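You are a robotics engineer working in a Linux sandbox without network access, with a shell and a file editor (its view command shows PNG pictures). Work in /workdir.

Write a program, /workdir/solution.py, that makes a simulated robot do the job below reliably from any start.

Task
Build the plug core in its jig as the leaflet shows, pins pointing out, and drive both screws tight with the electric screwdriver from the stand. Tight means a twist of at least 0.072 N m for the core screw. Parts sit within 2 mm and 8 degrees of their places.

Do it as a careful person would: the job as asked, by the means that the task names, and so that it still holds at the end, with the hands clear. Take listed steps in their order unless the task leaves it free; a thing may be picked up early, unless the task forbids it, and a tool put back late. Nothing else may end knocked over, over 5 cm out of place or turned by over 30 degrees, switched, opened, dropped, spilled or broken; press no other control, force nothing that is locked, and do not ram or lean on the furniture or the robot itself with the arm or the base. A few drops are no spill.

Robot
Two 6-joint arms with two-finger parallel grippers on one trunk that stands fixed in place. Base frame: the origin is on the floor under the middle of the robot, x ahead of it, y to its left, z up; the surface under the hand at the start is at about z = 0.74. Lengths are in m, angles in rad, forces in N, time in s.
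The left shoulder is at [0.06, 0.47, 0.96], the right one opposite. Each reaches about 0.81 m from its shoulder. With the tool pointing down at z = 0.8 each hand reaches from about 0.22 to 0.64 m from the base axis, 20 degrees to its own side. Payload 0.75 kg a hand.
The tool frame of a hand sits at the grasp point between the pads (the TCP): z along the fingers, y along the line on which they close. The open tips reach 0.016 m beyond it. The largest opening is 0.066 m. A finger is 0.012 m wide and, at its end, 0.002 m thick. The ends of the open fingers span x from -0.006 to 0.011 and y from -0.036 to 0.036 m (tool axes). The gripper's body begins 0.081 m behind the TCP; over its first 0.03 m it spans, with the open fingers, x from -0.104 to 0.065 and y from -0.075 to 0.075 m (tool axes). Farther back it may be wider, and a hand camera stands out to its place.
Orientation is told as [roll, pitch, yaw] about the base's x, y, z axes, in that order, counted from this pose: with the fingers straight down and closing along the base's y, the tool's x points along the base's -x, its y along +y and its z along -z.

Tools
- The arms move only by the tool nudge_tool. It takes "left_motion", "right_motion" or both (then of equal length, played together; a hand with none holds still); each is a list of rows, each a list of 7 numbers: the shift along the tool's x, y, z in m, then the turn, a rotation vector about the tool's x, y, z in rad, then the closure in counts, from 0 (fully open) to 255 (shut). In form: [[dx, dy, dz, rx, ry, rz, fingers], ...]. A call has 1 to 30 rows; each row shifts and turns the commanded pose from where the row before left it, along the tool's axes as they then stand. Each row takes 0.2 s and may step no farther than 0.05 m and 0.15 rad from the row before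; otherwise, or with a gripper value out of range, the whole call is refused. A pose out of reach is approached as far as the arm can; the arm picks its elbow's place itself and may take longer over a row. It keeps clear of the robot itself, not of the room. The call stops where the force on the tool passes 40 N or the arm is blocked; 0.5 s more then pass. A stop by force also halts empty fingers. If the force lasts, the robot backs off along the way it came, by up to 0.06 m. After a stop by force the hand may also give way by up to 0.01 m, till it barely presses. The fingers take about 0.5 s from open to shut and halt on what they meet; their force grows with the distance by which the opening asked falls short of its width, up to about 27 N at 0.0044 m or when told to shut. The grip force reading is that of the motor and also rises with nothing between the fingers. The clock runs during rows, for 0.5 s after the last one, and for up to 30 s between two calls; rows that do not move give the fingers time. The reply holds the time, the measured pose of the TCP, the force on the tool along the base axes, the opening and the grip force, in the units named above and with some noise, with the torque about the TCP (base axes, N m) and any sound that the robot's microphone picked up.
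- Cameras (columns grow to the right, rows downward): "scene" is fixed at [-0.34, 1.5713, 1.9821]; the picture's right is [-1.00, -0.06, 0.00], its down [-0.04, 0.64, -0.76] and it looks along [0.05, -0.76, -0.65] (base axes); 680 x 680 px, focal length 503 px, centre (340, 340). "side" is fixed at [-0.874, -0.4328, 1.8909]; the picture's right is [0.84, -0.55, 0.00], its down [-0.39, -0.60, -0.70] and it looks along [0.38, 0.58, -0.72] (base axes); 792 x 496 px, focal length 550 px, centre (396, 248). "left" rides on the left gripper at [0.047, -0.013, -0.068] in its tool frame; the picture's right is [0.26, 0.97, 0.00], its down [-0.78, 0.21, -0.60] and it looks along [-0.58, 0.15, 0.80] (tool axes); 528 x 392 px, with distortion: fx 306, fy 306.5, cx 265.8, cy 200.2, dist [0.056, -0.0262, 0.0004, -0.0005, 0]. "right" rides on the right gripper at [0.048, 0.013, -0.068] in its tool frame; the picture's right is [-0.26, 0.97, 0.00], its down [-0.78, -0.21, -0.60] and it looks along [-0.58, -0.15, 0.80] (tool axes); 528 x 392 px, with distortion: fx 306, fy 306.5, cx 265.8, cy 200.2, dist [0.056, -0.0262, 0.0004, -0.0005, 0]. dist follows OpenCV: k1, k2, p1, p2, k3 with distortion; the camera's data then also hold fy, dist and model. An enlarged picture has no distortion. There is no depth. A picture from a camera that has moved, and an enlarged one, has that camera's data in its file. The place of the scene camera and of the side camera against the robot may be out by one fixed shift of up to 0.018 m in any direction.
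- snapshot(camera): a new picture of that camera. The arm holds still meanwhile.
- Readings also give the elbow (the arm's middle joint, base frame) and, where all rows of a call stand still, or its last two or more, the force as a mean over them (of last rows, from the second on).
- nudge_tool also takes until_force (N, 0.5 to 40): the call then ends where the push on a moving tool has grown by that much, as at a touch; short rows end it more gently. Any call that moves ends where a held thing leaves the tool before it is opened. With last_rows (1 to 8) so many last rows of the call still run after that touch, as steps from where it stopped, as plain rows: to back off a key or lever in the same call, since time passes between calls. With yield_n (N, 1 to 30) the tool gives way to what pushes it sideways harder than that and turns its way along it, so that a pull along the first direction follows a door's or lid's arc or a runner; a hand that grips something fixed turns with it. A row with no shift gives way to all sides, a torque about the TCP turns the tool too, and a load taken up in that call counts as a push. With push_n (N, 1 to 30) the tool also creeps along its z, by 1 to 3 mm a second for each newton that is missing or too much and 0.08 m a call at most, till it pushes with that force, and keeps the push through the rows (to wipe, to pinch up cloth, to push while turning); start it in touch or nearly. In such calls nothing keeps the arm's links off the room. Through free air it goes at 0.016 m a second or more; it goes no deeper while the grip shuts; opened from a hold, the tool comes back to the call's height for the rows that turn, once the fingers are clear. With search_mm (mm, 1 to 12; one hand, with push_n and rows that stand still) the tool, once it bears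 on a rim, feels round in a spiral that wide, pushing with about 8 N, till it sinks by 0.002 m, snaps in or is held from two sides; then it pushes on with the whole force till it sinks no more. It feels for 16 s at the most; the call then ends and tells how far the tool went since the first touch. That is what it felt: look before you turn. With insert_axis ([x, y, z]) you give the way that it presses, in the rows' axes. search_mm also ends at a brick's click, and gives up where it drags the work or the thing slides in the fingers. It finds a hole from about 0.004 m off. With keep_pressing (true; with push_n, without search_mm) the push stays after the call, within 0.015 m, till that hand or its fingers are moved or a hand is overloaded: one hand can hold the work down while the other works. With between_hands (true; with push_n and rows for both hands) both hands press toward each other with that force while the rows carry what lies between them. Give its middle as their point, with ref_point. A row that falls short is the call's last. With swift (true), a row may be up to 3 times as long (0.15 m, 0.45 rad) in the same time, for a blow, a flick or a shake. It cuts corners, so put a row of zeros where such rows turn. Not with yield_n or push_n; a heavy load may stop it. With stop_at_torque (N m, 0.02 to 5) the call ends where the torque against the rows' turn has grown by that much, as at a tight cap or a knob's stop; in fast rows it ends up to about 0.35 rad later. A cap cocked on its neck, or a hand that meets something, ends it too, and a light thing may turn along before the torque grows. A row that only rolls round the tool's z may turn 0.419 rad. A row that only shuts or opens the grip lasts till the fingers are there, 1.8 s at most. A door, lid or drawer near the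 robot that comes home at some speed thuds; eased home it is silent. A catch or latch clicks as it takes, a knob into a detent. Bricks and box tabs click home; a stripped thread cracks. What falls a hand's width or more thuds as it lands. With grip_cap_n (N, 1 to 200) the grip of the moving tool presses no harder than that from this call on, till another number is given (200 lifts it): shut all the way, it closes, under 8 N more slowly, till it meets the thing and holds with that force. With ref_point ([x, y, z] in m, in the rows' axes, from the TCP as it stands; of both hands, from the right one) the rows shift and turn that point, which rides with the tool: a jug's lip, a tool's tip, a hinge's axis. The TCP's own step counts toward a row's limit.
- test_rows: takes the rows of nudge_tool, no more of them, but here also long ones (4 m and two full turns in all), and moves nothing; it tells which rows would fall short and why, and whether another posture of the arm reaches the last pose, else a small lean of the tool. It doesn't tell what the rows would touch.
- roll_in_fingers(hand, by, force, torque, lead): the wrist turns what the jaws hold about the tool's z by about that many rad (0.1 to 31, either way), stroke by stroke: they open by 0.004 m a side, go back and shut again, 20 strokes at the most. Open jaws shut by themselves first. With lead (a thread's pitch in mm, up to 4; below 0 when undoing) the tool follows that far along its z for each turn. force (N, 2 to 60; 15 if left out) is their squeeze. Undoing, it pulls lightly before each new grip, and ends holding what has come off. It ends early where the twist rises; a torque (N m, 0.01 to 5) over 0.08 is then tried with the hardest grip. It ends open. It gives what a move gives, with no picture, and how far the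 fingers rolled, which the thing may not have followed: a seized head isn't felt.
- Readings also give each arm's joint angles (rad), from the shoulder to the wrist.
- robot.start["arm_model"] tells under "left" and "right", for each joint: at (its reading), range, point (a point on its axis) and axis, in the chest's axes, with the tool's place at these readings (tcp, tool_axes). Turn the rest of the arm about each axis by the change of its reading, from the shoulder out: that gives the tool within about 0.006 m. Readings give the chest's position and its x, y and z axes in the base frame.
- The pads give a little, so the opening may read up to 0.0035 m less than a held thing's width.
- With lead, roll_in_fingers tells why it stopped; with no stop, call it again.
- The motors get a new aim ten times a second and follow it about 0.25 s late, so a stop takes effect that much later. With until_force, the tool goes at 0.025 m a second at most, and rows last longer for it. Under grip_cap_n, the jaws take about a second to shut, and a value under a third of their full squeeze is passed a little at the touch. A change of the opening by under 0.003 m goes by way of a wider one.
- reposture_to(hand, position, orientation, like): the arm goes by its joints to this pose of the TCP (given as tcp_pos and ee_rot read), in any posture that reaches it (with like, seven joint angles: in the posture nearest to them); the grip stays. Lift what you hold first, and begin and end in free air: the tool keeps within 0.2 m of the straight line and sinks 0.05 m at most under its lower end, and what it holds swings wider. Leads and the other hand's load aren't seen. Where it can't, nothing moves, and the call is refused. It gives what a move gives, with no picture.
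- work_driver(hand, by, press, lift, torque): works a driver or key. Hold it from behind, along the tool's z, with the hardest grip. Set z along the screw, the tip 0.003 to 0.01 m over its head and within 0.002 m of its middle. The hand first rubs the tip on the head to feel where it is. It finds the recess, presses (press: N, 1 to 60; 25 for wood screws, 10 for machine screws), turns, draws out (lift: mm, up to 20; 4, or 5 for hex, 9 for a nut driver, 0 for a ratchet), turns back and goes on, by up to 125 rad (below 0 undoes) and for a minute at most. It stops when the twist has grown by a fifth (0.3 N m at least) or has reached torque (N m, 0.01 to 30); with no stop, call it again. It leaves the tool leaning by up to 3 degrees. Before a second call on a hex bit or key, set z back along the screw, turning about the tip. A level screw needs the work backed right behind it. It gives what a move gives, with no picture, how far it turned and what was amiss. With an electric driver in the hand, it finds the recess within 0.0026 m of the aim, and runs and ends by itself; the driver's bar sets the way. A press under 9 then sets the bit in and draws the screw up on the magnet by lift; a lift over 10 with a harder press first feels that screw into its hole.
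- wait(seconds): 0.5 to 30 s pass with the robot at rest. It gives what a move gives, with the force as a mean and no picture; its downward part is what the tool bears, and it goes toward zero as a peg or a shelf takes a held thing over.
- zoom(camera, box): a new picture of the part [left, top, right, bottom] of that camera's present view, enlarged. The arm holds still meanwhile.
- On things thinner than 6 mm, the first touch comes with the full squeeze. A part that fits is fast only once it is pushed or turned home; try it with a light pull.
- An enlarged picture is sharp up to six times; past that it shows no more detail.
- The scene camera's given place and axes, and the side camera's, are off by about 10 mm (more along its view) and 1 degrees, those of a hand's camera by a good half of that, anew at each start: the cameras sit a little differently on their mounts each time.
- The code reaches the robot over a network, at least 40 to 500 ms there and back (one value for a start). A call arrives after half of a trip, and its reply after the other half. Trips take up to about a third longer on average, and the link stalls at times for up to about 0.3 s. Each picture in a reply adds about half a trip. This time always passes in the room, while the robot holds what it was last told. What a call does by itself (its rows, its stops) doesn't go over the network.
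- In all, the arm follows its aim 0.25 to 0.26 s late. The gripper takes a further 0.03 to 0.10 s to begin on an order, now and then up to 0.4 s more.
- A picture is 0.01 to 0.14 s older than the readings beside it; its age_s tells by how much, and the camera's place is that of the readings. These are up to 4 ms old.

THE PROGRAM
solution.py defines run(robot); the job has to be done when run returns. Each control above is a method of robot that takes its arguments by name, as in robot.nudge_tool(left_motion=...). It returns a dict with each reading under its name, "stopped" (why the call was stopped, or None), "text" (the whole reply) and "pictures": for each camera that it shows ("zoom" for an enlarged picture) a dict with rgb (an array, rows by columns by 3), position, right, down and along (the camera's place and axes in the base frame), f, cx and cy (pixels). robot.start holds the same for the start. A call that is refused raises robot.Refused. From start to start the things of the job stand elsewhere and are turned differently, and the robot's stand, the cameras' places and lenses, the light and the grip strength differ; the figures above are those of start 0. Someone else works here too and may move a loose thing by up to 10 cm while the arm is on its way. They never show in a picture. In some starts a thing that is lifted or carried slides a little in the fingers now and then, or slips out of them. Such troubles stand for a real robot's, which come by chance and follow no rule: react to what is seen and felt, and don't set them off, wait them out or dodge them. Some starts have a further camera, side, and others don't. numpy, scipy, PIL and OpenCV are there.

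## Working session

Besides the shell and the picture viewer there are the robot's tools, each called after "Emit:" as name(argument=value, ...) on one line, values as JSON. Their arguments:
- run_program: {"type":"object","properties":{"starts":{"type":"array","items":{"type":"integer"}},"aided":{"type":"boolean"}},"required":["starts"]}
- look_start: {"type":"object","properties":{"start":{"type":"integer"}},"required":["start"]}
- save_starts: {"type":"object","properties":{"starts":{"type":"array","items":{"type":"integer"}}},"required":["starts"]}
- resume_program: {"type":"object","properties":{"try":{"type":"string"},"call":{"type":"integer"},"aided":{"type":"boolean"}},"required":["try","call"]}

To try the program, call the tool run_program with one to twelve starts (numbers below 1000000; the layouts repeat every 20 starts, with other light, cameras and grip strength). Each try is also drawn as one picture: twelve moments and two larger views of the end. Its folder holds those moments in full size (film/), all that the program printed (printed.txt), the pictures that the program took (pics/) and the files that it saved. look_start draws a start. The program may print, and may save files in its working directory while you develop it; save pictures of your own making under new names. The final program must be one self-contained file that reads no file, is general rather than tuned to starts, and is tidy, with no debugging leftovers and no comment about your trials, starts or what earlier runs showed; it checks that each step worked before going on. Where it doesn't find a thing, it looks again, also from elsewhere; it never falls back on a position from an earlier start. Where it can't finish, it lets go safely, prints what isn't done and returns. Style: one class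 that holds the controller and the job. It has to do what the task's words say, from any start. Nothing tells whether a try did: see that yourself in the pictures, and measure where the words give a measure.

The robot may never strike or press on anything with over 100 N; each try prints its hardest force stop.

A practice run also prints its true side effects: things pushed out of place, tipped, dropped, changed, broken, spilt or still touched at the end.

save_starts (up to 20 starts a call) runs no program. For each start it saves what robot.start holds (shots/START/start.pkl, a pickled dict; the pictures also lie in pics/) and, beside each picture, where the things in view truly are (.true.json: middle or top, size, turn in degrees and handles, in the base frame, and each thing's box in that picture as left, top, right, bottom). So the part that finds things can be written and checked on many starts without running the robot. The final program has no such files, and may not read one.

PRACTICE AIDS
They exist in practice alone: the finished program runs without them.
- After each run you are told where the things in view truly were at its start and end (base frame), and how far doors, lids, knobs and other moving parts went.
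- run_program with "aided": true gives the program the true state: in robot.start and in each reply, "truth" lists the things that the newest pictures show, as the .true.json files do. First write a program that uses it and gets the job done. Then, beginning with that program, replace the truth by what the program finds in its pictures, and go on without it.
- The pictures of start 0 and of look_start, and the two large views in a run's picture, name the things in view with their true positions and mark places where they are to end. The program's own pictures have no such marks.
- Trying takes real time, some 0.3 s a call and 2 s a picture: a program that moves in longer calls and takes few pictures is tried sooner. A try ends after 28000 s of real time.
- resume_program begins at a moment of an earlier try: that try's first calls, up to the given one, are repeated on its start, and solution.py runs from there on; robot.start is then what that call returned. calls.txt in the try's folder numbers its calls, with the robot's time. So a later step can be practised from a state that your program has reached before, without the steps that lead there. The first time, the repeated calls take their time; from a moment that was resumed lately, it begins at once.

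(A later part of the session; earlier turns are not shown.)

Emit:
run_program(starts=[5000,5003,5006,5007,5009,5012,5013,5016,5001,5005,5010,5014])

```text
start 5000: the program ran to its end; ended at 918 s after 695 calls; force stops 0; side effects: none; picture: runs/070_start5000/film.png
truly, at the start (base frame, m): core shell middle [0.313, 0.408, 0.75], turned -3.0 degrees; core cover middle [0.378, 0.303, 0.752], turned 104.0 degrees; prong carrier middle [0.281, 0.078, 0.752], turned -96.0 degrees; electric cross screwdriver middle [0.489, -0.08, 0.899], turned -90.0 degrees; way bar (green end pushed in: it drives in; red: o middle [0.484, -0.08, 0.848], slid to 0.005 (shut -0.005, open 0.005); electric cross screwdriver shaft middle [0.49, -0.08, 0.795], turned to 0.0 degrees (shut 0.0, open 360.0); shell tray middle [0.345, 0.354, 0.747], turned -74.0 degrees; core parts holder middle [0.301, 0.063, 0.745], turned -96.0 degrees; cord inlet middle [0.325, 0.608, 0.755], turned -90.0 degrees; safety shutter middle [0.39, 0.607, 0.75], turned -90.0 degrees; socket face middle [0.459, 0.607, 0.75], turned -90.0 degrees; core leaflet middle [0.666, 0.237, 0.873], turned -107.0 degrees; rocker switch middle [0.325, 0.665, 0.765], turned -90.0 degrees; safety shutter middle [0.39, 0.665, 0.75], turned -90.0 degrees; strip parts tray middle [0.395, 0.665, 0.747], turned -90.0 degrees; socket face middle [0.459, 0.665, 0.75], turned -90.0 degrees
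truly, at the end (base frame, m): core shell middle [0.42, 0.135, 0.758], turned -90.0 degrees; core cover middle [0.42, 0.137, 0.768], turned -90.0 degrees; prong carrier middle [0.42, 0.105, 0.764], turned -91.0 degrees; core screw middle [0.437, 0.14, 0.769], turned 18.0 degrees; core screw middle [0.404, 0.14, 0.769], turned -32.0 degrees; cord inlet middle [0.325, 0.608, 0.755], turned -90.0 degrees; rocker switch middle [0.325, 0.665, 0.765], turned -90.0 degrees; safety shutter middle [0.39, 0.607, 0.75], turned -90.0 degrees; safety shutter middle [0.39, 0.665, 0.75], turned -90.0 degrees; socket face middle [0.459, 0.607, 0.75], turned -90.0 degrees; strip parts tray middle [0.395, 0.665, 0.747], turned -90.0 degrees; surge module middle [0.325, 0.723, 0.754], turned -90.0 degrees; shell tray middle [0.345, 0.354, 0.747], turned -74.0 degrees; socket face middle [0.459, 0.665, 0.75], turned -90.0 degrees; safety shutter middle [0.39, 0.723, 0.75], turned -90.0 degrees; gasket middle [0.448, -0.692, 0.747], turned -90.0 degrees
truly, parts that move: way bar (green end pushed in: it drives in; red: o slides from -5 (shut) to 5 (open) mm: 5 at the start, 5 to 5 on the way, 5 at the end; electric cross screwdriver shaft turns from 0 (shut) to 360 (open) degrees: 0 at the start, -9118.7 to 0 on the way, -9118.6 at the end
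The plug core is built and both screws are tight.

start 5003: the program ran to its end; ended at 1867 s after 1007 calls; force stops 0; side effects: none; picture: runs/070_start5003/film.png
truly, at the start (base frame, m): core shell middle [0.394, 0.273, 0.75], turned -95.0 degrees; core cover middle [0.379, 0.154, 0.752], turned -170.0 degrees; contact fork middle [0.343, -0.129, 0.752], turned -83.0 degrees; contact fork middle [0.35, -0.18, 0.752], turned -83.0 degrees; divider middle [0.356, -0.234, 0.752], turned -83.0 degrees; thermal cutout middle [0.465, 0.01, 0.748], turned 13.0 degrees; prong carrier middle [0.304, -0.173, 0.752], turned -83.0 degrees; core screw middle [0.313, -0.249, 0.755], turned -83.0 degrees; electric cross screwdriver middle [0.439, -0.18, 0.899], turned -90.0 degrees; way bar (green end pushed in: it drives in; red: o middle [0.434, -0.18, 0.848], slid to 0.005 (shut -0.005, open 0.005); electric cross screwdriver shaft middle [0.44, -0.18, 0.795], turned to 0.0 degrees (shut 0.0, open 360.0); core parts holder middle [0.328, -0.183, 0.745], turned -83.0 degrees; shell tray middle [0.39, 0.226, 0.747], turned -95.0 degrees; core leaflet middle [0.635, -0.005, 0.873], turned -89.0 degrees
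truly, at the end (base frame, m): core shell middle [0.37, 0.035, 0.758], turned -92.0 degrees; core cover middle [0.371, 0.036, 0.768], turned -91.0 degrees; divider middle [0.37, 0.034, 0.764], turned -92.0 degrees; thermal cutout middle [0.37, 0.054, 0.764], turned 87.0 degrees; prong carrier middle [0.369, 0.004, 0.764], turned -92.0 degrees; core screw middle [0.387, 0.039, 0.769], turned -94.0 degrees; core screw middle [0.354, 0.04, 0.769], turned 73.0 degrees; rocker switch middle [0.275, 0.565, 0.765], turned -90.0 degrees; cord inlet middle [0.275, 0.507, 0.755], turned -90.0 degrees; safety shutter middle [0.34, 0.507, 0.75], turned -90.0 degrees; safety shutter middle [0.34, 0.565, 0.75], turned -90.0 degrees; surge module middle [0.275, 0.623, 0.754], turned -90.0 degrees; strip parts tray middle [0.345, 0.565, 0.747], turned -90.0 degrees; safety shutter middle [0.34, 0.623, 0.75], turned -90.0 degrees; socket face middle [0.409, 0.507, 0.75], turned -90.0 degrees; socket face middle [0.409, 0.565, 0.75], turned -90.0 degrees
truly, parts that move: way bar (green end pushed in: it drives in; red: o slides from -5 (shut) to 5 (open) mm: 5 at the start, 5 to 5 on the way, 5 at the end; electric cross screwdriver shaft turns from 0 (shut) to 360 (open) degrees: 0 at the start, -9165.7 to 0 on the way, -9165.7 at the end
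Mishap: stopped in row 11 (right hand): the held thing left the tool; the commanded pose is now the measured one
Mishap: no hand can get at the divider
Mishap: no hand can get at the divider
Mishap: no hand can get at the divider
Mishap: the fingers missed the divider
Mishap: no hand can get at the divider
The plug core is built and both screws are tight.

start 5006: the program ran to its end; ended at 1036 s after 798 calls; force stops 0; side effects: none; picture: runs/070_start5006/film.png
truly, at the start (base frame, m): core shell middle [0.361, 0.267, 0.75], turned -80.0 degrees; core cover middle [0.377, 0.174, 0.752], turned -80.0 degrees; contact fork middle [0.345, -0.164, 0.752], turned -112.0 degrees; thermal cutout middle [0.409, -0.186, 0.748], turned 169.0 degrees; prong carrier middle [0.29, -0.184, 0.752], turned -112.0 degrees; electric cross screwdriver middle [0.489, -0.23, 0.899], turned -90.0 degrees; way bar (green end pushed in: it drives in; red: o middle [0.484, -0.23, 0.848], slid to 0.005 (shut -0.005, open 0.005); electric cross screwdriver shaft middle [0.49, -0.23, 0.795], turned to 0.0 degrees (shut 0.0, open 360.0); core parts holder middle [0.306, -0.205, 0.745], turned -112.0 degrees; shell tray middle [0.369, 0.221, 0.747], turned -80.0 degrees; core leaflet middle [0.642, -0.03, 0.873], turned -85.0 degrees
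truly, at the end (base frame, m): core shell middle [0.42, -0.015, 0.758], turned -91.0 degrees; core cover middle [0.42, -0.014, 0.768], turned -89.0 degrees; contact fork middle [0.427, -0.017, 0.764], turned -91.0 degrees; thermal cutout middle [0.421, 0.004, 0.764], turned -92.0 degrees; prong carrier middle [0.42, -0.046, 0.764], turned -91.0 degrees; core screw middle [0.437, -0.01, 0.769], turned -68.0 degrees; core screw middle [0.404, -0.01, 0.769], turned -88.0 degrees; rocker switch middle [0.325, 0.515, 0.765], turned -90.0 degrees; cord inlet middle [0.325, 0.458, 0.755], turned -90.0 degrees; surge module middle [0.325, 0.573, 0.754], turned -90.0 degrees; safety shutter middle [0.39, 0.515, 0.75], turned -90.0 degrees; safety shutter middle [0.39, 0.573, 0.75], turned -90.0 degrees; safety shutter middle [0.39, 0.457, 0.75], turned -90.0 degrees; strip parts tray middle [0.395, 0.515, 0.747], turned -90.0 degrees; socket face middle [0.459, 0.515, 0.75], turned -90.0 degrees; socket face middle [0.459, 0.573, 0.75], turned -90.0 degrees
truly, parts that move: way bar (green end pushed in: it drives in; red: o slides from -5 (shut) to 5 (open) mm: 5 at the start, 5 to 5 on the way, 5 at the end; electric cross screwdriver shaft turns from 0 (shut) to 360 (open) degrees: 0 at the start, -9013.8 to 0 on the way, -9013.8 at the end
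The plug core is built and both screws are tight.

start 5007: the program ran to its end; ended at 1559 s after 958 calls; force stops 0; side effects: none; picture: runs/070_start5007/film.png
truly, at the start (base frame, m): core shell middle [0.373, 0.324, 0.75], turned -95.0 degrees; core cover middle [0.389, 0.23, 0.752], turned 53.0 degrees; thermal cutout middle [0.228, 0.016, 0.748], turned -98.0 degrees; prong carrier middle [0.264, -0.168, 0.752], turned -97.0 degrees; electric cross screwdriver middle [0.439, -0.18, 0.899], turned -90.0 degrees; way bar (green end pushed in: it drives in; red: o middle [0.434, -0.18, 0.848], slid to 0.005 (shut -0.005, open 0.005); electric cross screwdriver shaft middle [0.44, -0.18, 0.795], turned to 0.0 degrees (shut 0.0, open 360.0); core parts holder middle [0.284, -0.184, 0.745], turned -97.0 degrees; core leaflet middle [0.615, 0.152, 0.873], turned -77.0 degrees; shell tray middle [0.369, 0.277, 0.747], turned -95.0 degrees
truly, at the end (base frame, m): core shell middle [0.37, 0.035, 0.758], turned -91.0 degrees; core cover middle [0.371, 0.036, 0.768], turned -92.0 degrees; thermal cutout middle [0.371, 0.054, 0.764], turned -90.0 degrees; prong carrier middle [0.369, 0.005, 0.764], turned -93.0 degrees; core screw middle [0.387, 0.04, 0.769], turned 22.0 degrees; core screw middle [0.354, 0.04, 0.769], turned 41.0 degrees; rocker switch middle [0.275, 0.565, 0.765], turned -90.0 degrees; cord inlet middle [0.275, 0.507, 0.755], turned -90.0 degrees; safety shutter middle [0.34, 0.507, 0.75], turned -90.0 degrees; safety shutter middle [0.34, 0.565, 0.75], turned -90.0 degrees; strip parts tray middle [0.345, 0.565, 0.747], turned -90.0 degrees; surge module middle [0.275, 0.623, 0.754], turned -90.0 degrees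; socket face middle [0.409, 0.507, 0.75], turned -90.0 degrees; socket face middle [0.409, 0.565, 0.75], turned -90.0 degrees; safety shutter middle [0.34, 0.623, 0.75], turned -90.0 degrees; socket face middle [0.409, 0.623, 0.75], turned -90.0 degrees
truly, parts that move: way bar (green end pushed in: it drives in; red: o slides from -5 (shut) to 5 (open) mm: 5 at the start, 5 to 5 on the way, 5 at the end; electric cross screwdriver shaft turns from 0 (shut) to 360 (open) degrees: 0 at the start, -8719.3 to 0 on the way, -8719.2 at the end
Mishap: stopped in row 16 (right hand): the held thing left the tool; the commanded pose is now the measured one
Mishap: stopped in row 24 (right hand): the held thing left the tool; the commanded pose is now the measured one
Mishap: stopped in row 20 (right hand): the held thing left the tool; the commanded pose is now the measured one
The plug core is built and both screws are tight.

start 5009: the program ran to its end; ended at 2660 s after 1438 calls; force stops 0; side effects: none; picture: runs/070_start5009/film.png
truly, at the start (base frame, m): core shell middle [0.484, 0.32, 0.75], turned -81.0 degrees; core cover middle [0.478, 0.201, 0.752], turned 36.0 degrees; contact fork middle [0.467, -0.114, 0.752], turned -104.0 degrees; contact fork middle [0.455, -0.165, 0.752], turned -104.0 degrees; divider middle [0.442, -0.217, 0.752], turned -104.0 degrees; thermal cutout middle [0.341, 0.152, 0.748], turned 40.0 degrees; prong carrier middle [0.415, -0.141, 0.752], turned -104.0 degrees; core screw middle [0.404, -0.185, 0.755], turned -104.0 degrees; core screw middle [0.396, -0.216, 0.755], turned -104.0 degrees; electric cross screwdriver middle [0.539, -0.18, 0.899], turned -90.0 degrees; way bar (green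 end pushed in: it drives in; red: o middle [0.534, -0.18, 0.848], slid to 0.005 (shut -0.005, open 0.005); core parts holder middle [0.433, -0.159, 0.745], turned -104.0 degrees; electric cross screwdriver shaft middle [0.54, -0.18, 0.795], turned to 0.0 degrees (shut 0.0, open 360.0); shell tray middle [0.463, 0.254, 0.747], turned -101.0 degrees
truly, at the end (base frame, m): core shell middle [0.47, 0.035, 0.758], turned -91.0 degrees; core cover middle [0.47, 0.036, 0.768], turned -92.0 degrees; contact fork middle [0.477, 0.034, 0.764], turned -91.0 degrees; thermal cutout middle [0.47, 0.054, 0.764], turned 87.0 degrees; prong carrier middle [0.469, 0.004, 0.764], turned -91.0 degrees; core screw middle [0.487, 0.039, 0.769], turned 62.0 degrees; core screw middle [0.454, 0.04, 0.769], turned 18.0 degrees; rocker switch middle [0.375, 0.565, 0.765], turned -90.0 degrees; cord inlet middle [0.375, 0.507, 0.755], turned -90.0 degrees; surge module middle [0.375, 0.623, 0.754], turned -90.0 degrees; safety shutter middle [0.44, 0.507, 0.75], turned -90.0 degrees; strip parts tray middle [0.445, 0.565, 0.747], turned -90.0 degrees; socket face middle [0.509, 0.507, 0.75], turned -90.0 degrees; socket face middle [0.509, 0.565, 0.75], turned -90.0 degrees; socket face middle [0.509, 0.623, 0.75], turned -90.0 degrees; shell tray middle [0.463, 0.254, 0.747], turned -101.0 degrees
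truly, parts that move: way bar (green end pushed in: it drives in; red: o slides from -5 (shut) to 5 (open) mm: 5 at the start, 5 to 5 on the way, 5 at the end; electric cross screwdriver shaft turns from 0 (shut) to 360 (open) degrees: 0 at the start, -15205.8 to 0 on the way, -15205.8 at the end
Mishap: the fingers missed the first screw
Mishap: there is no room for that grip on the first screw
Mishap: the first screw is not where it was
Mishap: the fingers missed the first screw
Mishap: the first screw is not where it was
Mishap: the bit has not stayed firmly in the second screw
The plug core is built and both screws are tight.

start 5012: the program ran to its end; ended at 1429 s after 951 calls; force stops 0; side effects: none; picture: runs/070_start5012/film.png
truly, at the start (base frame, m): core shell middle [0.512, 0.307, 0.75], turned 165.0 degrees; core cover middle [0.464, 0.225, 0.752], turned -104.0 degrees; contact fork middle [0.399, 0.005, 0.752], turned -64.0 degrees; contact fork middle [0.422, -0.042, 0.752], turned -64.0 degrees; divider middle [0.445, -0.091, 0.752], turned -64.0 degrees; thermal cutout middle [0.383, -0.185, 0.748], turned 151.0 degrees; prong carrier middle [0.376, -0.05, 0.752], turned -64.0 degrees; core screw middle [0.396, -0.09, 0.755], turned -64.0 degrees; core screw middle [0.41, -0.119, 0.755], turned -64.0 degrees; electric cross screwdriver middle [0.589, -0.18, 0.899], turned -90.0 degrees; core parts holder middle [0.402, -0.052, 0.745], turned -64.0 degrees; way bar (green end pushed in: it drives in; red: o middle [0.584, -0.18, 0.848], slid to 0.005 (shut -0.005, open 0.005); shell tray middle [0.515, 0.286, 0.747], turned -119.0 degrees; electric cross screwdriver shaft middle [0.59, -0.18, 0.795], turned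 to 0.0 degrees (shut 0.0, open 360.0); cord inlet middle [0.425, 0.508, 0.755], turned -90.0 degrees; safety shutter middle [0.49, 0.507, 0.75], turned -90.0 degrees
truly, at the end (base frame, m): core shell middle [0.52, 0.035, 0.758], turned -90.0 degrees; core cover middle [0.52, 0.036, 0.768], turned -90.0 degrees; contact fork middle [0.526, 0.033, 0.764], turned -89.0 degrees; prong carrier middle [0.52, 0.004, 0.764], turned -90.0 degrees; core screw middle [0.536, 0.04, 0.769], turned 58.0 degrees; core screw middle [0.503, 0.04, 0.769], turned 22.0 degrees; rocker switch middle [0.425, 0.565, 0.765], turned -90.0 degrees; cord inlet middle [0.425, 0.508, 0.755], turned -90.0 degrees; surge module middle [0.425, 0.623, 0.754], turned -90.0 degrees; safety shutter middle [0.49, 0.507, 0.75], turned -90.0 degrees; safety shutter middle [0.49, 0.565, 0.75], turned -90.0 degrees; strip parts tray middle [0.495, 0.565, 0.747], turned -90.0 degrees; safety shutter middle [0.49, 0.623, 0.75], turned -90.0 degrees; socket face middle [0.559, 0.507, 0.75], turned -90.0 degrees; socket face middle [0.559, 0.565, 0.75], turned -90.0 degrees; socket face middle [0.559, 0.623, 0.75], turned -90.0 degrees
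truly, parts that move: way bar (green end pushed in: it drives in; red: o slides from -5 (shut) to 5 (open) mm: 5 at the start, 5 to 5 on the way, 5 at the end; electric cross screwdriver shaft turns from 0 (shut) to 360 (open) degrees: 0 at the start, -8980.7 to 0 on the way, -8980.7 at the end
Mishap: stopped in row 2 (left hand): the held thing left the tool; the commanded pose is now the measured one
The plug core is built and both screws are tight.

start 5013: the program ran to its end; ended at 1206 s after 778 calls; force stops 0; side effects: none; picture: runs/070_start5013/film.png
truly, at the start (base frame, m): core shell middle [0.352, 0.277, 0.75], turned -71.0 degrees; core cover middle [0.374, 0.173, 0.752], turned -113.0 degrees; contact fork middle [0.409, -0.136, 0.752], turned -62.0 degrees; contact fork middle [0.433, -0.182, 0.752], turned -62.0 degrees; divider middle [0.458, -0.23, 0.752], turned -62.0 degrees; thermal cutout middle [0.426, -0.05, 0.748], turned -4.0 degrees; prong carrier middle [0.388, -0.191, 0.752], turned -62.0 degrees; core screw middle [0.409, -0.231, 0.755], turned -62.0 degrees; core screw middle [0.424, -0.259, 0.755], turned -62.0 degrees; electric cross screwdriver middle [0.539, -0.18, 0.899], turned -90.0 degrees; core parts holder middle [0.414, -0.192, 0.745], turned -62.0 degrees; shell tray middle [0.368, 0.232, 0.747], turned -71.0 degrees
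truly, at the end (base frame, m): core shell middle [0.47, 0.035, 0.758], turned -91.0 degrees; core cover middle [0.47, 0.036, 0.768], turned -91.0 degrees; contact fork middle [0.476, 0.033, 0.764], turned -91.0 degrees; contact fork middle [0.463, 0.033, 0.764], turned -91.0 degrees; prong carrier middle [0.47, 0.004, 0.764], turned -91.0 degrees; core screw middle [0.486, 0.04, 0.769], turned 102.0 degrees; core screw middle [0.453, 0.04, 0.769], turned -14.0 degrees; rocker switch middle [0.375, 0.565, 0.765], turned -90.0 degrees; cord inlet middle [0.375, 0.507, 0.755], turned -90.0 degrees; surge module middle [0.375, 0.623, 0.754], turned -90.0 degrees; safety shutter middle [0.44, 0.507, 0.75], turned -90.0 degrees; strip parts tray middle [0.445, 0.565, 0.747], turned -90.0 degrees; socket face middle [0.509, 0.507, 0.75], turned -90.0 degrees; socket face middle [0.509, 0.565, 0.75], turned -90.0 degrees; socket face middle [0.509, 0.623, 0.75], turned -90.0 degrees; shell tray middle [0.368, 0.232, 0.747], turned -71.0 degrees
truly, parts that move: way bar (green end pushed in: it drives in; red: o slides from -5 (shut) to 5 (open) mm: 5 at the start, 5 to 5 on the way, 5 at the end; electric cross screwdriver shaft turns from 0 (shut) to 360 (open) degrees: 0 at the start, -9308.2 to 0 on the way, -9308.1 at the end
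The plug core is built and both screws are tight.

start 5016: the program ran to its end; ended at 1455 s after 913 calls; force stops 0; side effects: none; picture: runs/070_start5016/film.png
truly, at the start (base frame, m): core shell middle [0.342, 0.274, 0.75], turned -19.0 degrees; core cover middle [0.273, 0.204, 0.752], turned 130.0 degrees; contact fork middle [0.25, -0.006, 0.752], turned -79.0 degrees; contact fork middle [0.26, -0.057, 0.752], turned -79.0 degrees; divider middle [0.27, -0.11, 0.752], turned -79.0 degrees; thermal cutout middle [0.416, -0.078, 0.748], turned -152.0 degrees; prong carrier middle [0.214, -0.053, 0.752], turned -79.0 degrees; core screw middle [0.223, -0.097, 0.755], turned -79.0 degrees; core screw middle [0.229, -0.128, 0.755], turned -79.0 degrees; electric cross screwdriver middle [0.439, -0.18, 0.899], turned -90.0 degrees; way bar (green end pushed in: it drives in; red: o middle [0.434, -0.18, 0.848], slid to 0.005 (shut -0.005, open 0.005); electric cross screwdriver shaft middle [0.44, -0.18, 0.795], turned to 0.0 degrees (shut 0.0, open 360.0); core parts holder middle [0.238, -0.061, 0.745], turned -79.0 degrees; shell tray middle [0.312, 0.251, 0.747], turned -111.0 degrees; core leaflet middle [0.553, 0.143, 0.873], turned -93.0 degrees
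truly, at the end (base frame, m): core shell middle [0.37, 0.035, 0.758], turned -89.0 degrees; core cover middle [0.37, 0.036, 0.768], turned -88.0 degrees; thermal cutout middle [0.369, 0.053, 0.764], turned 90.0 degrees; prong carrier middle [0.371, 0.004, 0.764], turned -89.0 degrees; core screw middle [0.386, 0.04, 0.769], turned 21.0 degrees; core screw middle [0.353, 0.04, 0.769], turned 35.0 degrees; rocker switch middle [0.275, 0.565, 0.765], turned -90.0 degrees; cord inlet middle [0.275, 0.507, 0.755], turned -90.0 degrees; safety shutter middle [0.34, 0.507, 0.75], turned -90.0 degrees; safety shutter middle [0.34, 0.565, 0.75], turned -90.0 degrees; surge module middle [0.275, 0.623, 0.754], turned -90.0 degrees; strip parts tray middle [0.345, 0.565, 0.747], turned -90.0 degrees; socket face middle [0.409, 0.507, 0.75], turned -90.0 degrees; safety shutter middle [0.34, 0.623, 0.75], turned -90.0 degrees; socket face middle [0.409, 0.565, 0.75], turned -90.0 degrees; socket face middle [0.409, 0.623, 0.75], turned -90.0 degrees
truly, parts that move: way bar (green end pushed in: it drives in; red: o slides from -5 (shut) to 5 (open) mm: 5 at the start, 5 to 5 on the way, 5 at the end; electric cross screwdriver shaft turns from 0 (shut) to 360 (open) degrees: 0 at the start, -8628.7 to 0.1 on the way, -8628.7 at the end
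Mishap: stopped in row 13 (right hand): the held thing left the tool; the commanded pose is now the measured one
The plug core is built and both screws are tight.

start 5001: the program ran to its end; ended at 1883 s after 1000 calls; force stops 0; side effects: none; picture: runs/070_start5001/film.png
truly, at the start (base frame, m): core shell middle [0.449, 0.352, 0.75], turned -117.0 degrees; core cover middle [0.398, 0.282, 0.752], turned -112.0 degrees; contact fork middle [0.392, 0.044, 0.752], turned -84.0 degrees; contact fork middle [0.397, -0.008, 0.752], turned -84.0 degrees; divider middle [0.403, -0.062, 0.752], turned -84.0 degrees; thermal cutout middle [0.576, 0.27, 0.748], turned -86.0 degrees; prong carrier middle [0.352, 0.001, 0.752], turned -84.0 degrees; core screw middle [0.357, -0.044, 0.755], turned -84.0 degrees; core screw middle [0.36, -0.076, 0.755], turned -84.0 degrees; core parts holder middle [0.375, -0.01, 0.745], turned -84.0 degrees; electric cross screwdriver middle [0.589, -0.08, 0.899], turned -90.0 degrees; way bar (green end pushed in: it drives in; red: o middle [0.584, -0.08, 0.848], slid to 0.005 (shut -0.005, open 0.005); shell tray middle [0.416, 0.326, 0.747], turned -112.0 degrees; electric cross screwdriver shaft middle [0.59, -0.08, 0.795], turned to 0.0 degrees (shut 0.0, open 360.0)
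truly, at the end (base frame, m): core shell middle [0.52, 0.135, 0.758], turned -89.0 degrees; core cover middle [0.52, 0.136, 0.768], turned -88.0 degrees; contact fork middle [0.527, 0.134, 0.764], turned -89.0 degrees; contact fork middle [0.513, 0.133, 0.764], turned -88.0 degrees; divider middle [0.52, 0.134, 0.764], turned -90.0 degrees; thermal cutout middle [0.52, 0.153, 0.764], turned -90.0 degrees; prong carrier middle [0.52, 0.104, 0.764], turned -91.0 degrees; core screw middle [0.536, 0.14, 0.769], turned -50.0 degrees; core screw middle [0.503, 0.14, 0.769], turned -7.0 degrees; cord inlet middle [0.425, 0.607, 0.755], turned -90.0 degrees; rocker switch middle [0.425, 0.665, 0.765], turned -90.0 degrees; safety shutter middle [0.49, 0.607, 0.75], turned -90.0 degrees; surge module middle [0.425, 0.723, 0.754], turned -90.0 degrees; safety shutter middle [0.49, 0.665, 0.75], turned -90.0 degrees; shell tray middle [0.416, 0.326, 0.747], turned -112.0 degrees; strip parts tray middle [0.495, 0.665, 0.747], turned -90.0 degrees
truly, parts that move: way bar (green end pushed in: it drives in; red: o slides from -5 (shut) to 5 (open) mm: 5 at the start, 5 to 5 on the way, 5 at the end; electric cross screwdriver shaft turns from 0 (shut) to 360 (open) degrees: 0 at the start, -15013.6 to 0 on the way, -15013.6 at the end
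Mishap: the fingers missed the first screw
Mishap: the bit has not stayed firmly in the first screw
The plug core is built and both screws are tight.

start 5005: the program ran to its end; ended at 1232 s after 795 calls; force stops 0; side effects: none; picture: runs/070_start5005/film.png
truly, at the start (base frame, m): core shell middle [0.429, 0.208, 0.75], turned 178.0 degrees; core cover middle [0.388, 0.094, 0.752], turned -105.0 degrees; contact fork middle [0.409, -0.202, 0.752], turned -78.0 degrees; contact fork middle [0.42, -0.252, 0.752], turned -78.0 degrees; divider middle [0.431, -0.305, 0.752], turned -78.0 degrees; thermal cutout middle [0.504, -0.364, 0.748], turned -55.0 degrees; prong carrier middle [0.374, -0.249, 0.752], turned -78.0 degrees; core screw middle [0.384, -0.293, 0.755], turned -78.0 degrees; core screw middle [0.391, -0.324, 0.755], turned -78.0 degrees; electric cross screwdriver middle [0.539, -0.28, 0.899], turned -90.0 degrees; shell tray middle [0.401, 0.14, 0.747], turned -105.0 degrees; core parts holder middle [0.398, -0.257, 0.745], turned -78.0 degrees; core leaflet middle [0.703, 0.034, 0.873], turned -94.0 degrees
truly, at the end (base frame, m): core shell middle [0.47, -0.065, 0.758], turned -91.0 degrees; core cover middle [0.47, -0.064, 0.768], turned -92.0 degrees; contact fork middle [0.477, -0.067, 0.764], turned -91.0 degrees; contact fork middle [0.463, -0.066, 0.764], turned -91.0 degrees; divider middle [0.47, -0.066, 0.764], turned -91.0 degrees; thermal cutout middle [0.47, -0.047, 0.764], turned -91.0 degrees; prong carrier middle [0.47, -0.096, 0.764], turned -91.0 degrees; core screw middle [0.487, -0.06, 0.769], turned 53.0 degrees; core screw middle [0.454, -0.06, 0.769], turned 16.0 degrees;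 rocker switch middle [0.375, 0.465, 0.765], turned -90.0 degrees; surge module middle [0.375, 0.523, 0.754], turned -90.0 degrees; cord inlet middle [0.375, 0.408, 0.755], turned -90.0 degrees; safety shutter middle [0.44, 0.523, 0.75], turned -90.0 degrees; safety shutter middle [0.44, 0.465, 0.75], turned -90.0 degrees; strip parts tray middle [0.445, 0.465, 0.747], turned -90.0 degrees; safety shutter middle [0.44, 0.407, 0.75], turned -90.0 degrees
truly, parts that move: way bar (green end pushed in: it drives in; red: o slides from -5 (shut) to 5 (open) mm: 5 at the start, 5 to 5 on the way, 5 at the end; electric cross screwdriver shaft turns from 0 (shut) to 360 (open) degrees: 0 at the start, -10265.8 to 0 on the way, -10265.5 at the end
The plug core is built and both screws are tight.

start 5010: the program ran to its end; ended at 1175 s after 796 calls; force stops 0; side effects: none; picture: runs/070_start5010/film.png
truly, at the start (base frame, m): core shell middle [0.486, 0.375, 0.75], turned -77.0 degrees; core cover middle [0.507, 0.282, 0.752], turned -77.0 degrees; contact fork middle [0.412, -0.066, 0.752], turned -116.0 degrees; contact fork middle [0.389, -0.113, 0.752], turned -116.0 degrees; divider middle [0.365, -0.161, 0.752], turned -116.0 degrees; prong carrier middle [0.355, -0.082, 0.752], turned -116.0 degrees; core screw middle [0.335, -0.122, 0.755], turned -116.0 degrees; core screw middle [0.321, -0.151, 0.755], turned -116.0 degrees; electric cross screwdriver middle [0.539, -0.13, 0.899], turned -90.0 degrees; core parts holder middle [0.369, -0.103, 0.745], turned -116.0 degrees; way bar (green end pushed in: it drives in; red: o middle [0.534, -0.13, 0.848], slid to 0.005 (shut -0.005, open 0.005); electric cross screwdriver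 shaft middle [0.54, -0.13, 0.795], turned to 0.0 degrees (shut 0.0, open 360.0); shell tray middle [0.496, 0.329, 0.747], turned -77.0 degrees; core leaflet middle [0.754, 0.131, 0.873], turned -72.0 degrees
truly, at the end (base frame, m): core shell middle [0.47, 0.085, 0.758], turned -89.0 degrees; core cover middle [0.47, 0.086, 0.768], turned -88.0 degrees; contact fork middle [0.477, 0.084, 0.764], turned -88.0 degrees; contact fork middle [0.463, 0.084, 0.764], turned -89.0 degrees; divider middle [0.47, 0.084, 0.764], turned -89.0 degrees; prong carrier middle [0.47, 0.054, 0.764], turned -89.0 degrees; core screw middle [0.486, 0.09, 0.769], turned -17.0 degrees; core screw middle [0.453, 0.09, 0.769], turned 87.0 degrees; cord inlet middle [0.375, 0.557, 0.755], turned -90.0 degrees; rocker switch middle [0.375, 0.615, 0.765], turned -90.0 degrees; safety shutter middle [0.44, 0.615, 0.75], turned -90.0 degrees; strip parts tray middle [0.445, 0.615, 0.747], turned -90.0 degrees; socket face middle [0.509, 0.557, 0.75], turned -90.0 degrees; safety shutter middle [0.44, 0.673, 0.75], turned -90.0 degrees; socket face middle [0.509, 0.615, 0.75], turned -90.0 degrees; socket face middle [0.509, 0.673, 0.75], turned -90.0 degrees
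truly, parts that move: way bar (green end pushed in: it drives in; red: o slides from -5 (shut) to 5 (open) mm: 5 at the start, 5 to 5 on the way, 5 at the end; electric cross screwdriver shaft turns from 0 (shut) to 360 (open) degrees: 0 at the start, -9552.2 to 0 on the way, -9552.2 at the end
The plug core is built and both screws are tight.

start 5014: the program ran to its end; ended at 1107 s after 739 calls; force stops 0; side effects: none; picture: runs/070_start5014/film.png
truly, at the start (base frame, m): core shell middle [0.344, 0.361, 0.75], turned -75.0 degrees; core cover middle [0.325, 0.275, 0.752], turned -72.0 degrees; contact fork middle [0.37, -0.048, 0.752], turned -120.0 degrees; contact fork middle [0.343, -0.093, 0.752], turned -120.0 degrees; divider middle [0.316, -0.139, 0.752], turned -120.0 degrees; thermal cutout middle [0.329, -0.25, 0.748], turned 20.0 degrees; prong carrier middle [0.312, -0.059, 0.752], turned -120.0 degrees; electric cross screwdriver middle [0.439, -0.13, 0.899], turned -90.0 degrees; way bar (green end pushed in: it drives in; red: o middle [0.434, -0.13, 0.848], slid to 0.005 (shut -0.005, open 0.005); core parts holder middle [0.324, -0.082, 0.745], turned -120.0 degrees; shell tray middle [0.345, 0.334, 0.747], turned -92.0 degrees; core leaflet middle [0.648, 0.238, 0.873], turned -77.0 degrees; safety shutter middle [0.34, 0.557, 0.75], turned -90.0 degrees; socket face middle [0.409, 0.557, 0.75], turned -90.0 degrees; cord inlet middle [0.275, 0.557, 0.755], turned -90.0 degrees
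truly, at the end (base frame, m): core shell middle [0.37, 0.085, 0.758], turned -89.0 degrees; core cover middle [0.37, 0.086, 0.768], turned -89.0 degrees; prong carrier middle [0.371, 0.054, 0.764], turned -89.0 degrees; core screw middle [0.386, 0.09, 0.769], turned -141.0 degrees; core screw middle [0.353, 0.09, 0.769], turned -89.0 degrees; cord inlet middle [0.275, 0.557, 0.755], turned -90.0 degrees; rocker switch middle [0.275, 0.615, 0.765], turned -90.0 degrees; safety shutter middle [0.34, 0.557, 0.75], turned -90.0 degrees; safety shutter middle [0.34, 0.615, 0.75], turned -90.0 degrees; socket face middle [0.409, 0.557, 0.75], turned -90.0 degrees; strip parts tray middle [0.345, 0.615, 0.747], turned -90.0 degrees; socket face middle [0.409, 0.615, 0.75], turned -90.0 degrees; surge module middle [0.275, 0.673, 0.754], turned -90.0 degrees; safety shutter middle [0.34, 0.673, 0.75], turned -90.0 degrees; socket face middle [0.409, 0.673, 0.75], turned -90.0 degrees; shell tray middle [0.345, 0.334, 0.747], turned -92.0 degrees
truly, parts that move: way bar (green end pushed in: it drives in; red: o slides from -5 (shut) to 5 (open) mm: 5 at the start, 5 to 5 on the way, 5 at the end; electric cross screwdriver shaft turns from 0 (shut) to 360 (open) degrees: 0 at the start, -9653.3 to 0.2 on the way, -9653.3 at the end
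The plug core is built and both screws are tight.
```

```bash
cd /workdir && cmp solution.py solution_068.py && python -m py_compile solution.py && wc -l solution.py && grep -nE "^class |^def |open\(|np\.load|pickle|imwrite|truth" solution.py
```

```text
2473 solution.py
24:def frame(rotation=None, position=(0, 0, 0)):
32:def inverse(pose):
36:def about_y(angle):
41:def about_z(angle):
46:def turn(vector):
50:def turn_vector(rotation):
54:def apply(pose, points):
58:def shifted(pose, shift):
62:def moved(pose, step):
67:def step_between(start, end):
73:def yaw_of(pose):
77:def length(vector):
81:def unit(vector):
85:def facing(point, side=(1, 0, 0)):
91:def lattice(xs, ys, zs):
95:def spread(x, y, z, roll, pitch, yaw):
102:def arc(radius, start=0, end=360, centre=(0, 0), count=24):
107:def box(x0, x1, y0, y1, radius=0):
114:def keyhole(radius, nose, half_width):
119:def inset(outline, distance):
125:def prism(outline, z0, z1, colour, top=None, pockets=(), wall=None, sole=None, trust=(1, 1, 0.3), pose=None, bevel=0):
167:def solid(*prisms):
200:def kind_of(name):
204:def at(x, y, z):
208:def jig_shape():
218:def holder_shape():
226:def shell_prisms():
235:def cover_prisms(pose=None):
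242:def cover_shape():
249:def fork_shape():
254:def carrier_prisms(pose=None):
259:def screw_prisms(pose=None):
265:def core_shape():
270:def driver_shape():
281:def finger_section(z, opening, side):
288:def fingers_shape(opening):
309:def lit(model, pose):
320:def size_of(name):
329:def project(picture, points):
334:def sight_lines(picture, pixels):
339:def as_picture(reply):
344:def shrunk(picture, factor):
349:def sample(image, pixels, mode=cv2.INTER_LINEAR):
355:def in_front(loop):
366:def render(picture, bodies, ground):
404:def visible_edges(picture, body, drawing, spacing=5.0):
439:def edge_candidates(picture, edges, reach):
455:def edge_jacobian(picture, points, normal, pose):
461:def refine(picture, bodies, groups, ground, reaches=(10, 4)):
503:def move_group(bodies, groups, name, step):
513:def restart_group(bodies, groups, name, step):
519:def slopes_of(picture, margin):
527:def best_shift(picture, bodies, groups, name, ground, reach, trials=((0, 0, 0, 0, 0, 0),)):
560:def copies(bodies, groups):
564:def evidence(bodies):
569:def track(picture, bodies, groups):
592:def colour_masks(picture):
612:def blobs(mask, discs):
625:def edge_field(rgb):
631:def outline_fits(picture, votes, model, poses, reach):
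664:def fit_to_looks(looks, model, pose, doubt):
683:def fit_small_hold(picture, bodies, groups, name, firmness, cants):
712:def fit_large_hold(picture, bodies, groups, name):
740:def forward(hand, joints):
748:def backward(hand, poses):
763:def arm_jacobian(hand, joints, point):
774:def gap_between(pose, goal, point):
778:def sag(hand, joints, load=0.0):
785:def joint_errors(joints, errors):
792:def true_pose(hand, joints, errors):
797:def strain(joints, slack=0.0):
803:def wrist_turn(name, start, end):
808:def hand_pose(tip, heading, pitch):
814:def raised(pose, height):
818:def hand_points(opening):
832:def forearm_points(hand, joints):
845:def height_maps(bodies):
857:def height_under(heights, points):
863:def carried(poses, points):
867:def headroom(heights, poses, points):
873:def platform_gaps(hand, joints, opening):
890:def symmetries(kind):
896:def laid_down(kind, rotation):
902:def laid_flat(pose, rest, floor):
908:def resting_poses(kind):
912:def leaning_poses(kind):
920:def skewed(angle):
925:def grips(across, width, cost, middle, leans, *levels):
942:def block_grips(size, middle, costs):
960:def round_grips(width, height, closings, cost):
967:def tabled(ways):
971:def grip_table():
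994:def makeshift_grips(kind, pose):
1058:def worth(guess):
1063:class PlugCoreJob:
2472:def run(robot):
```

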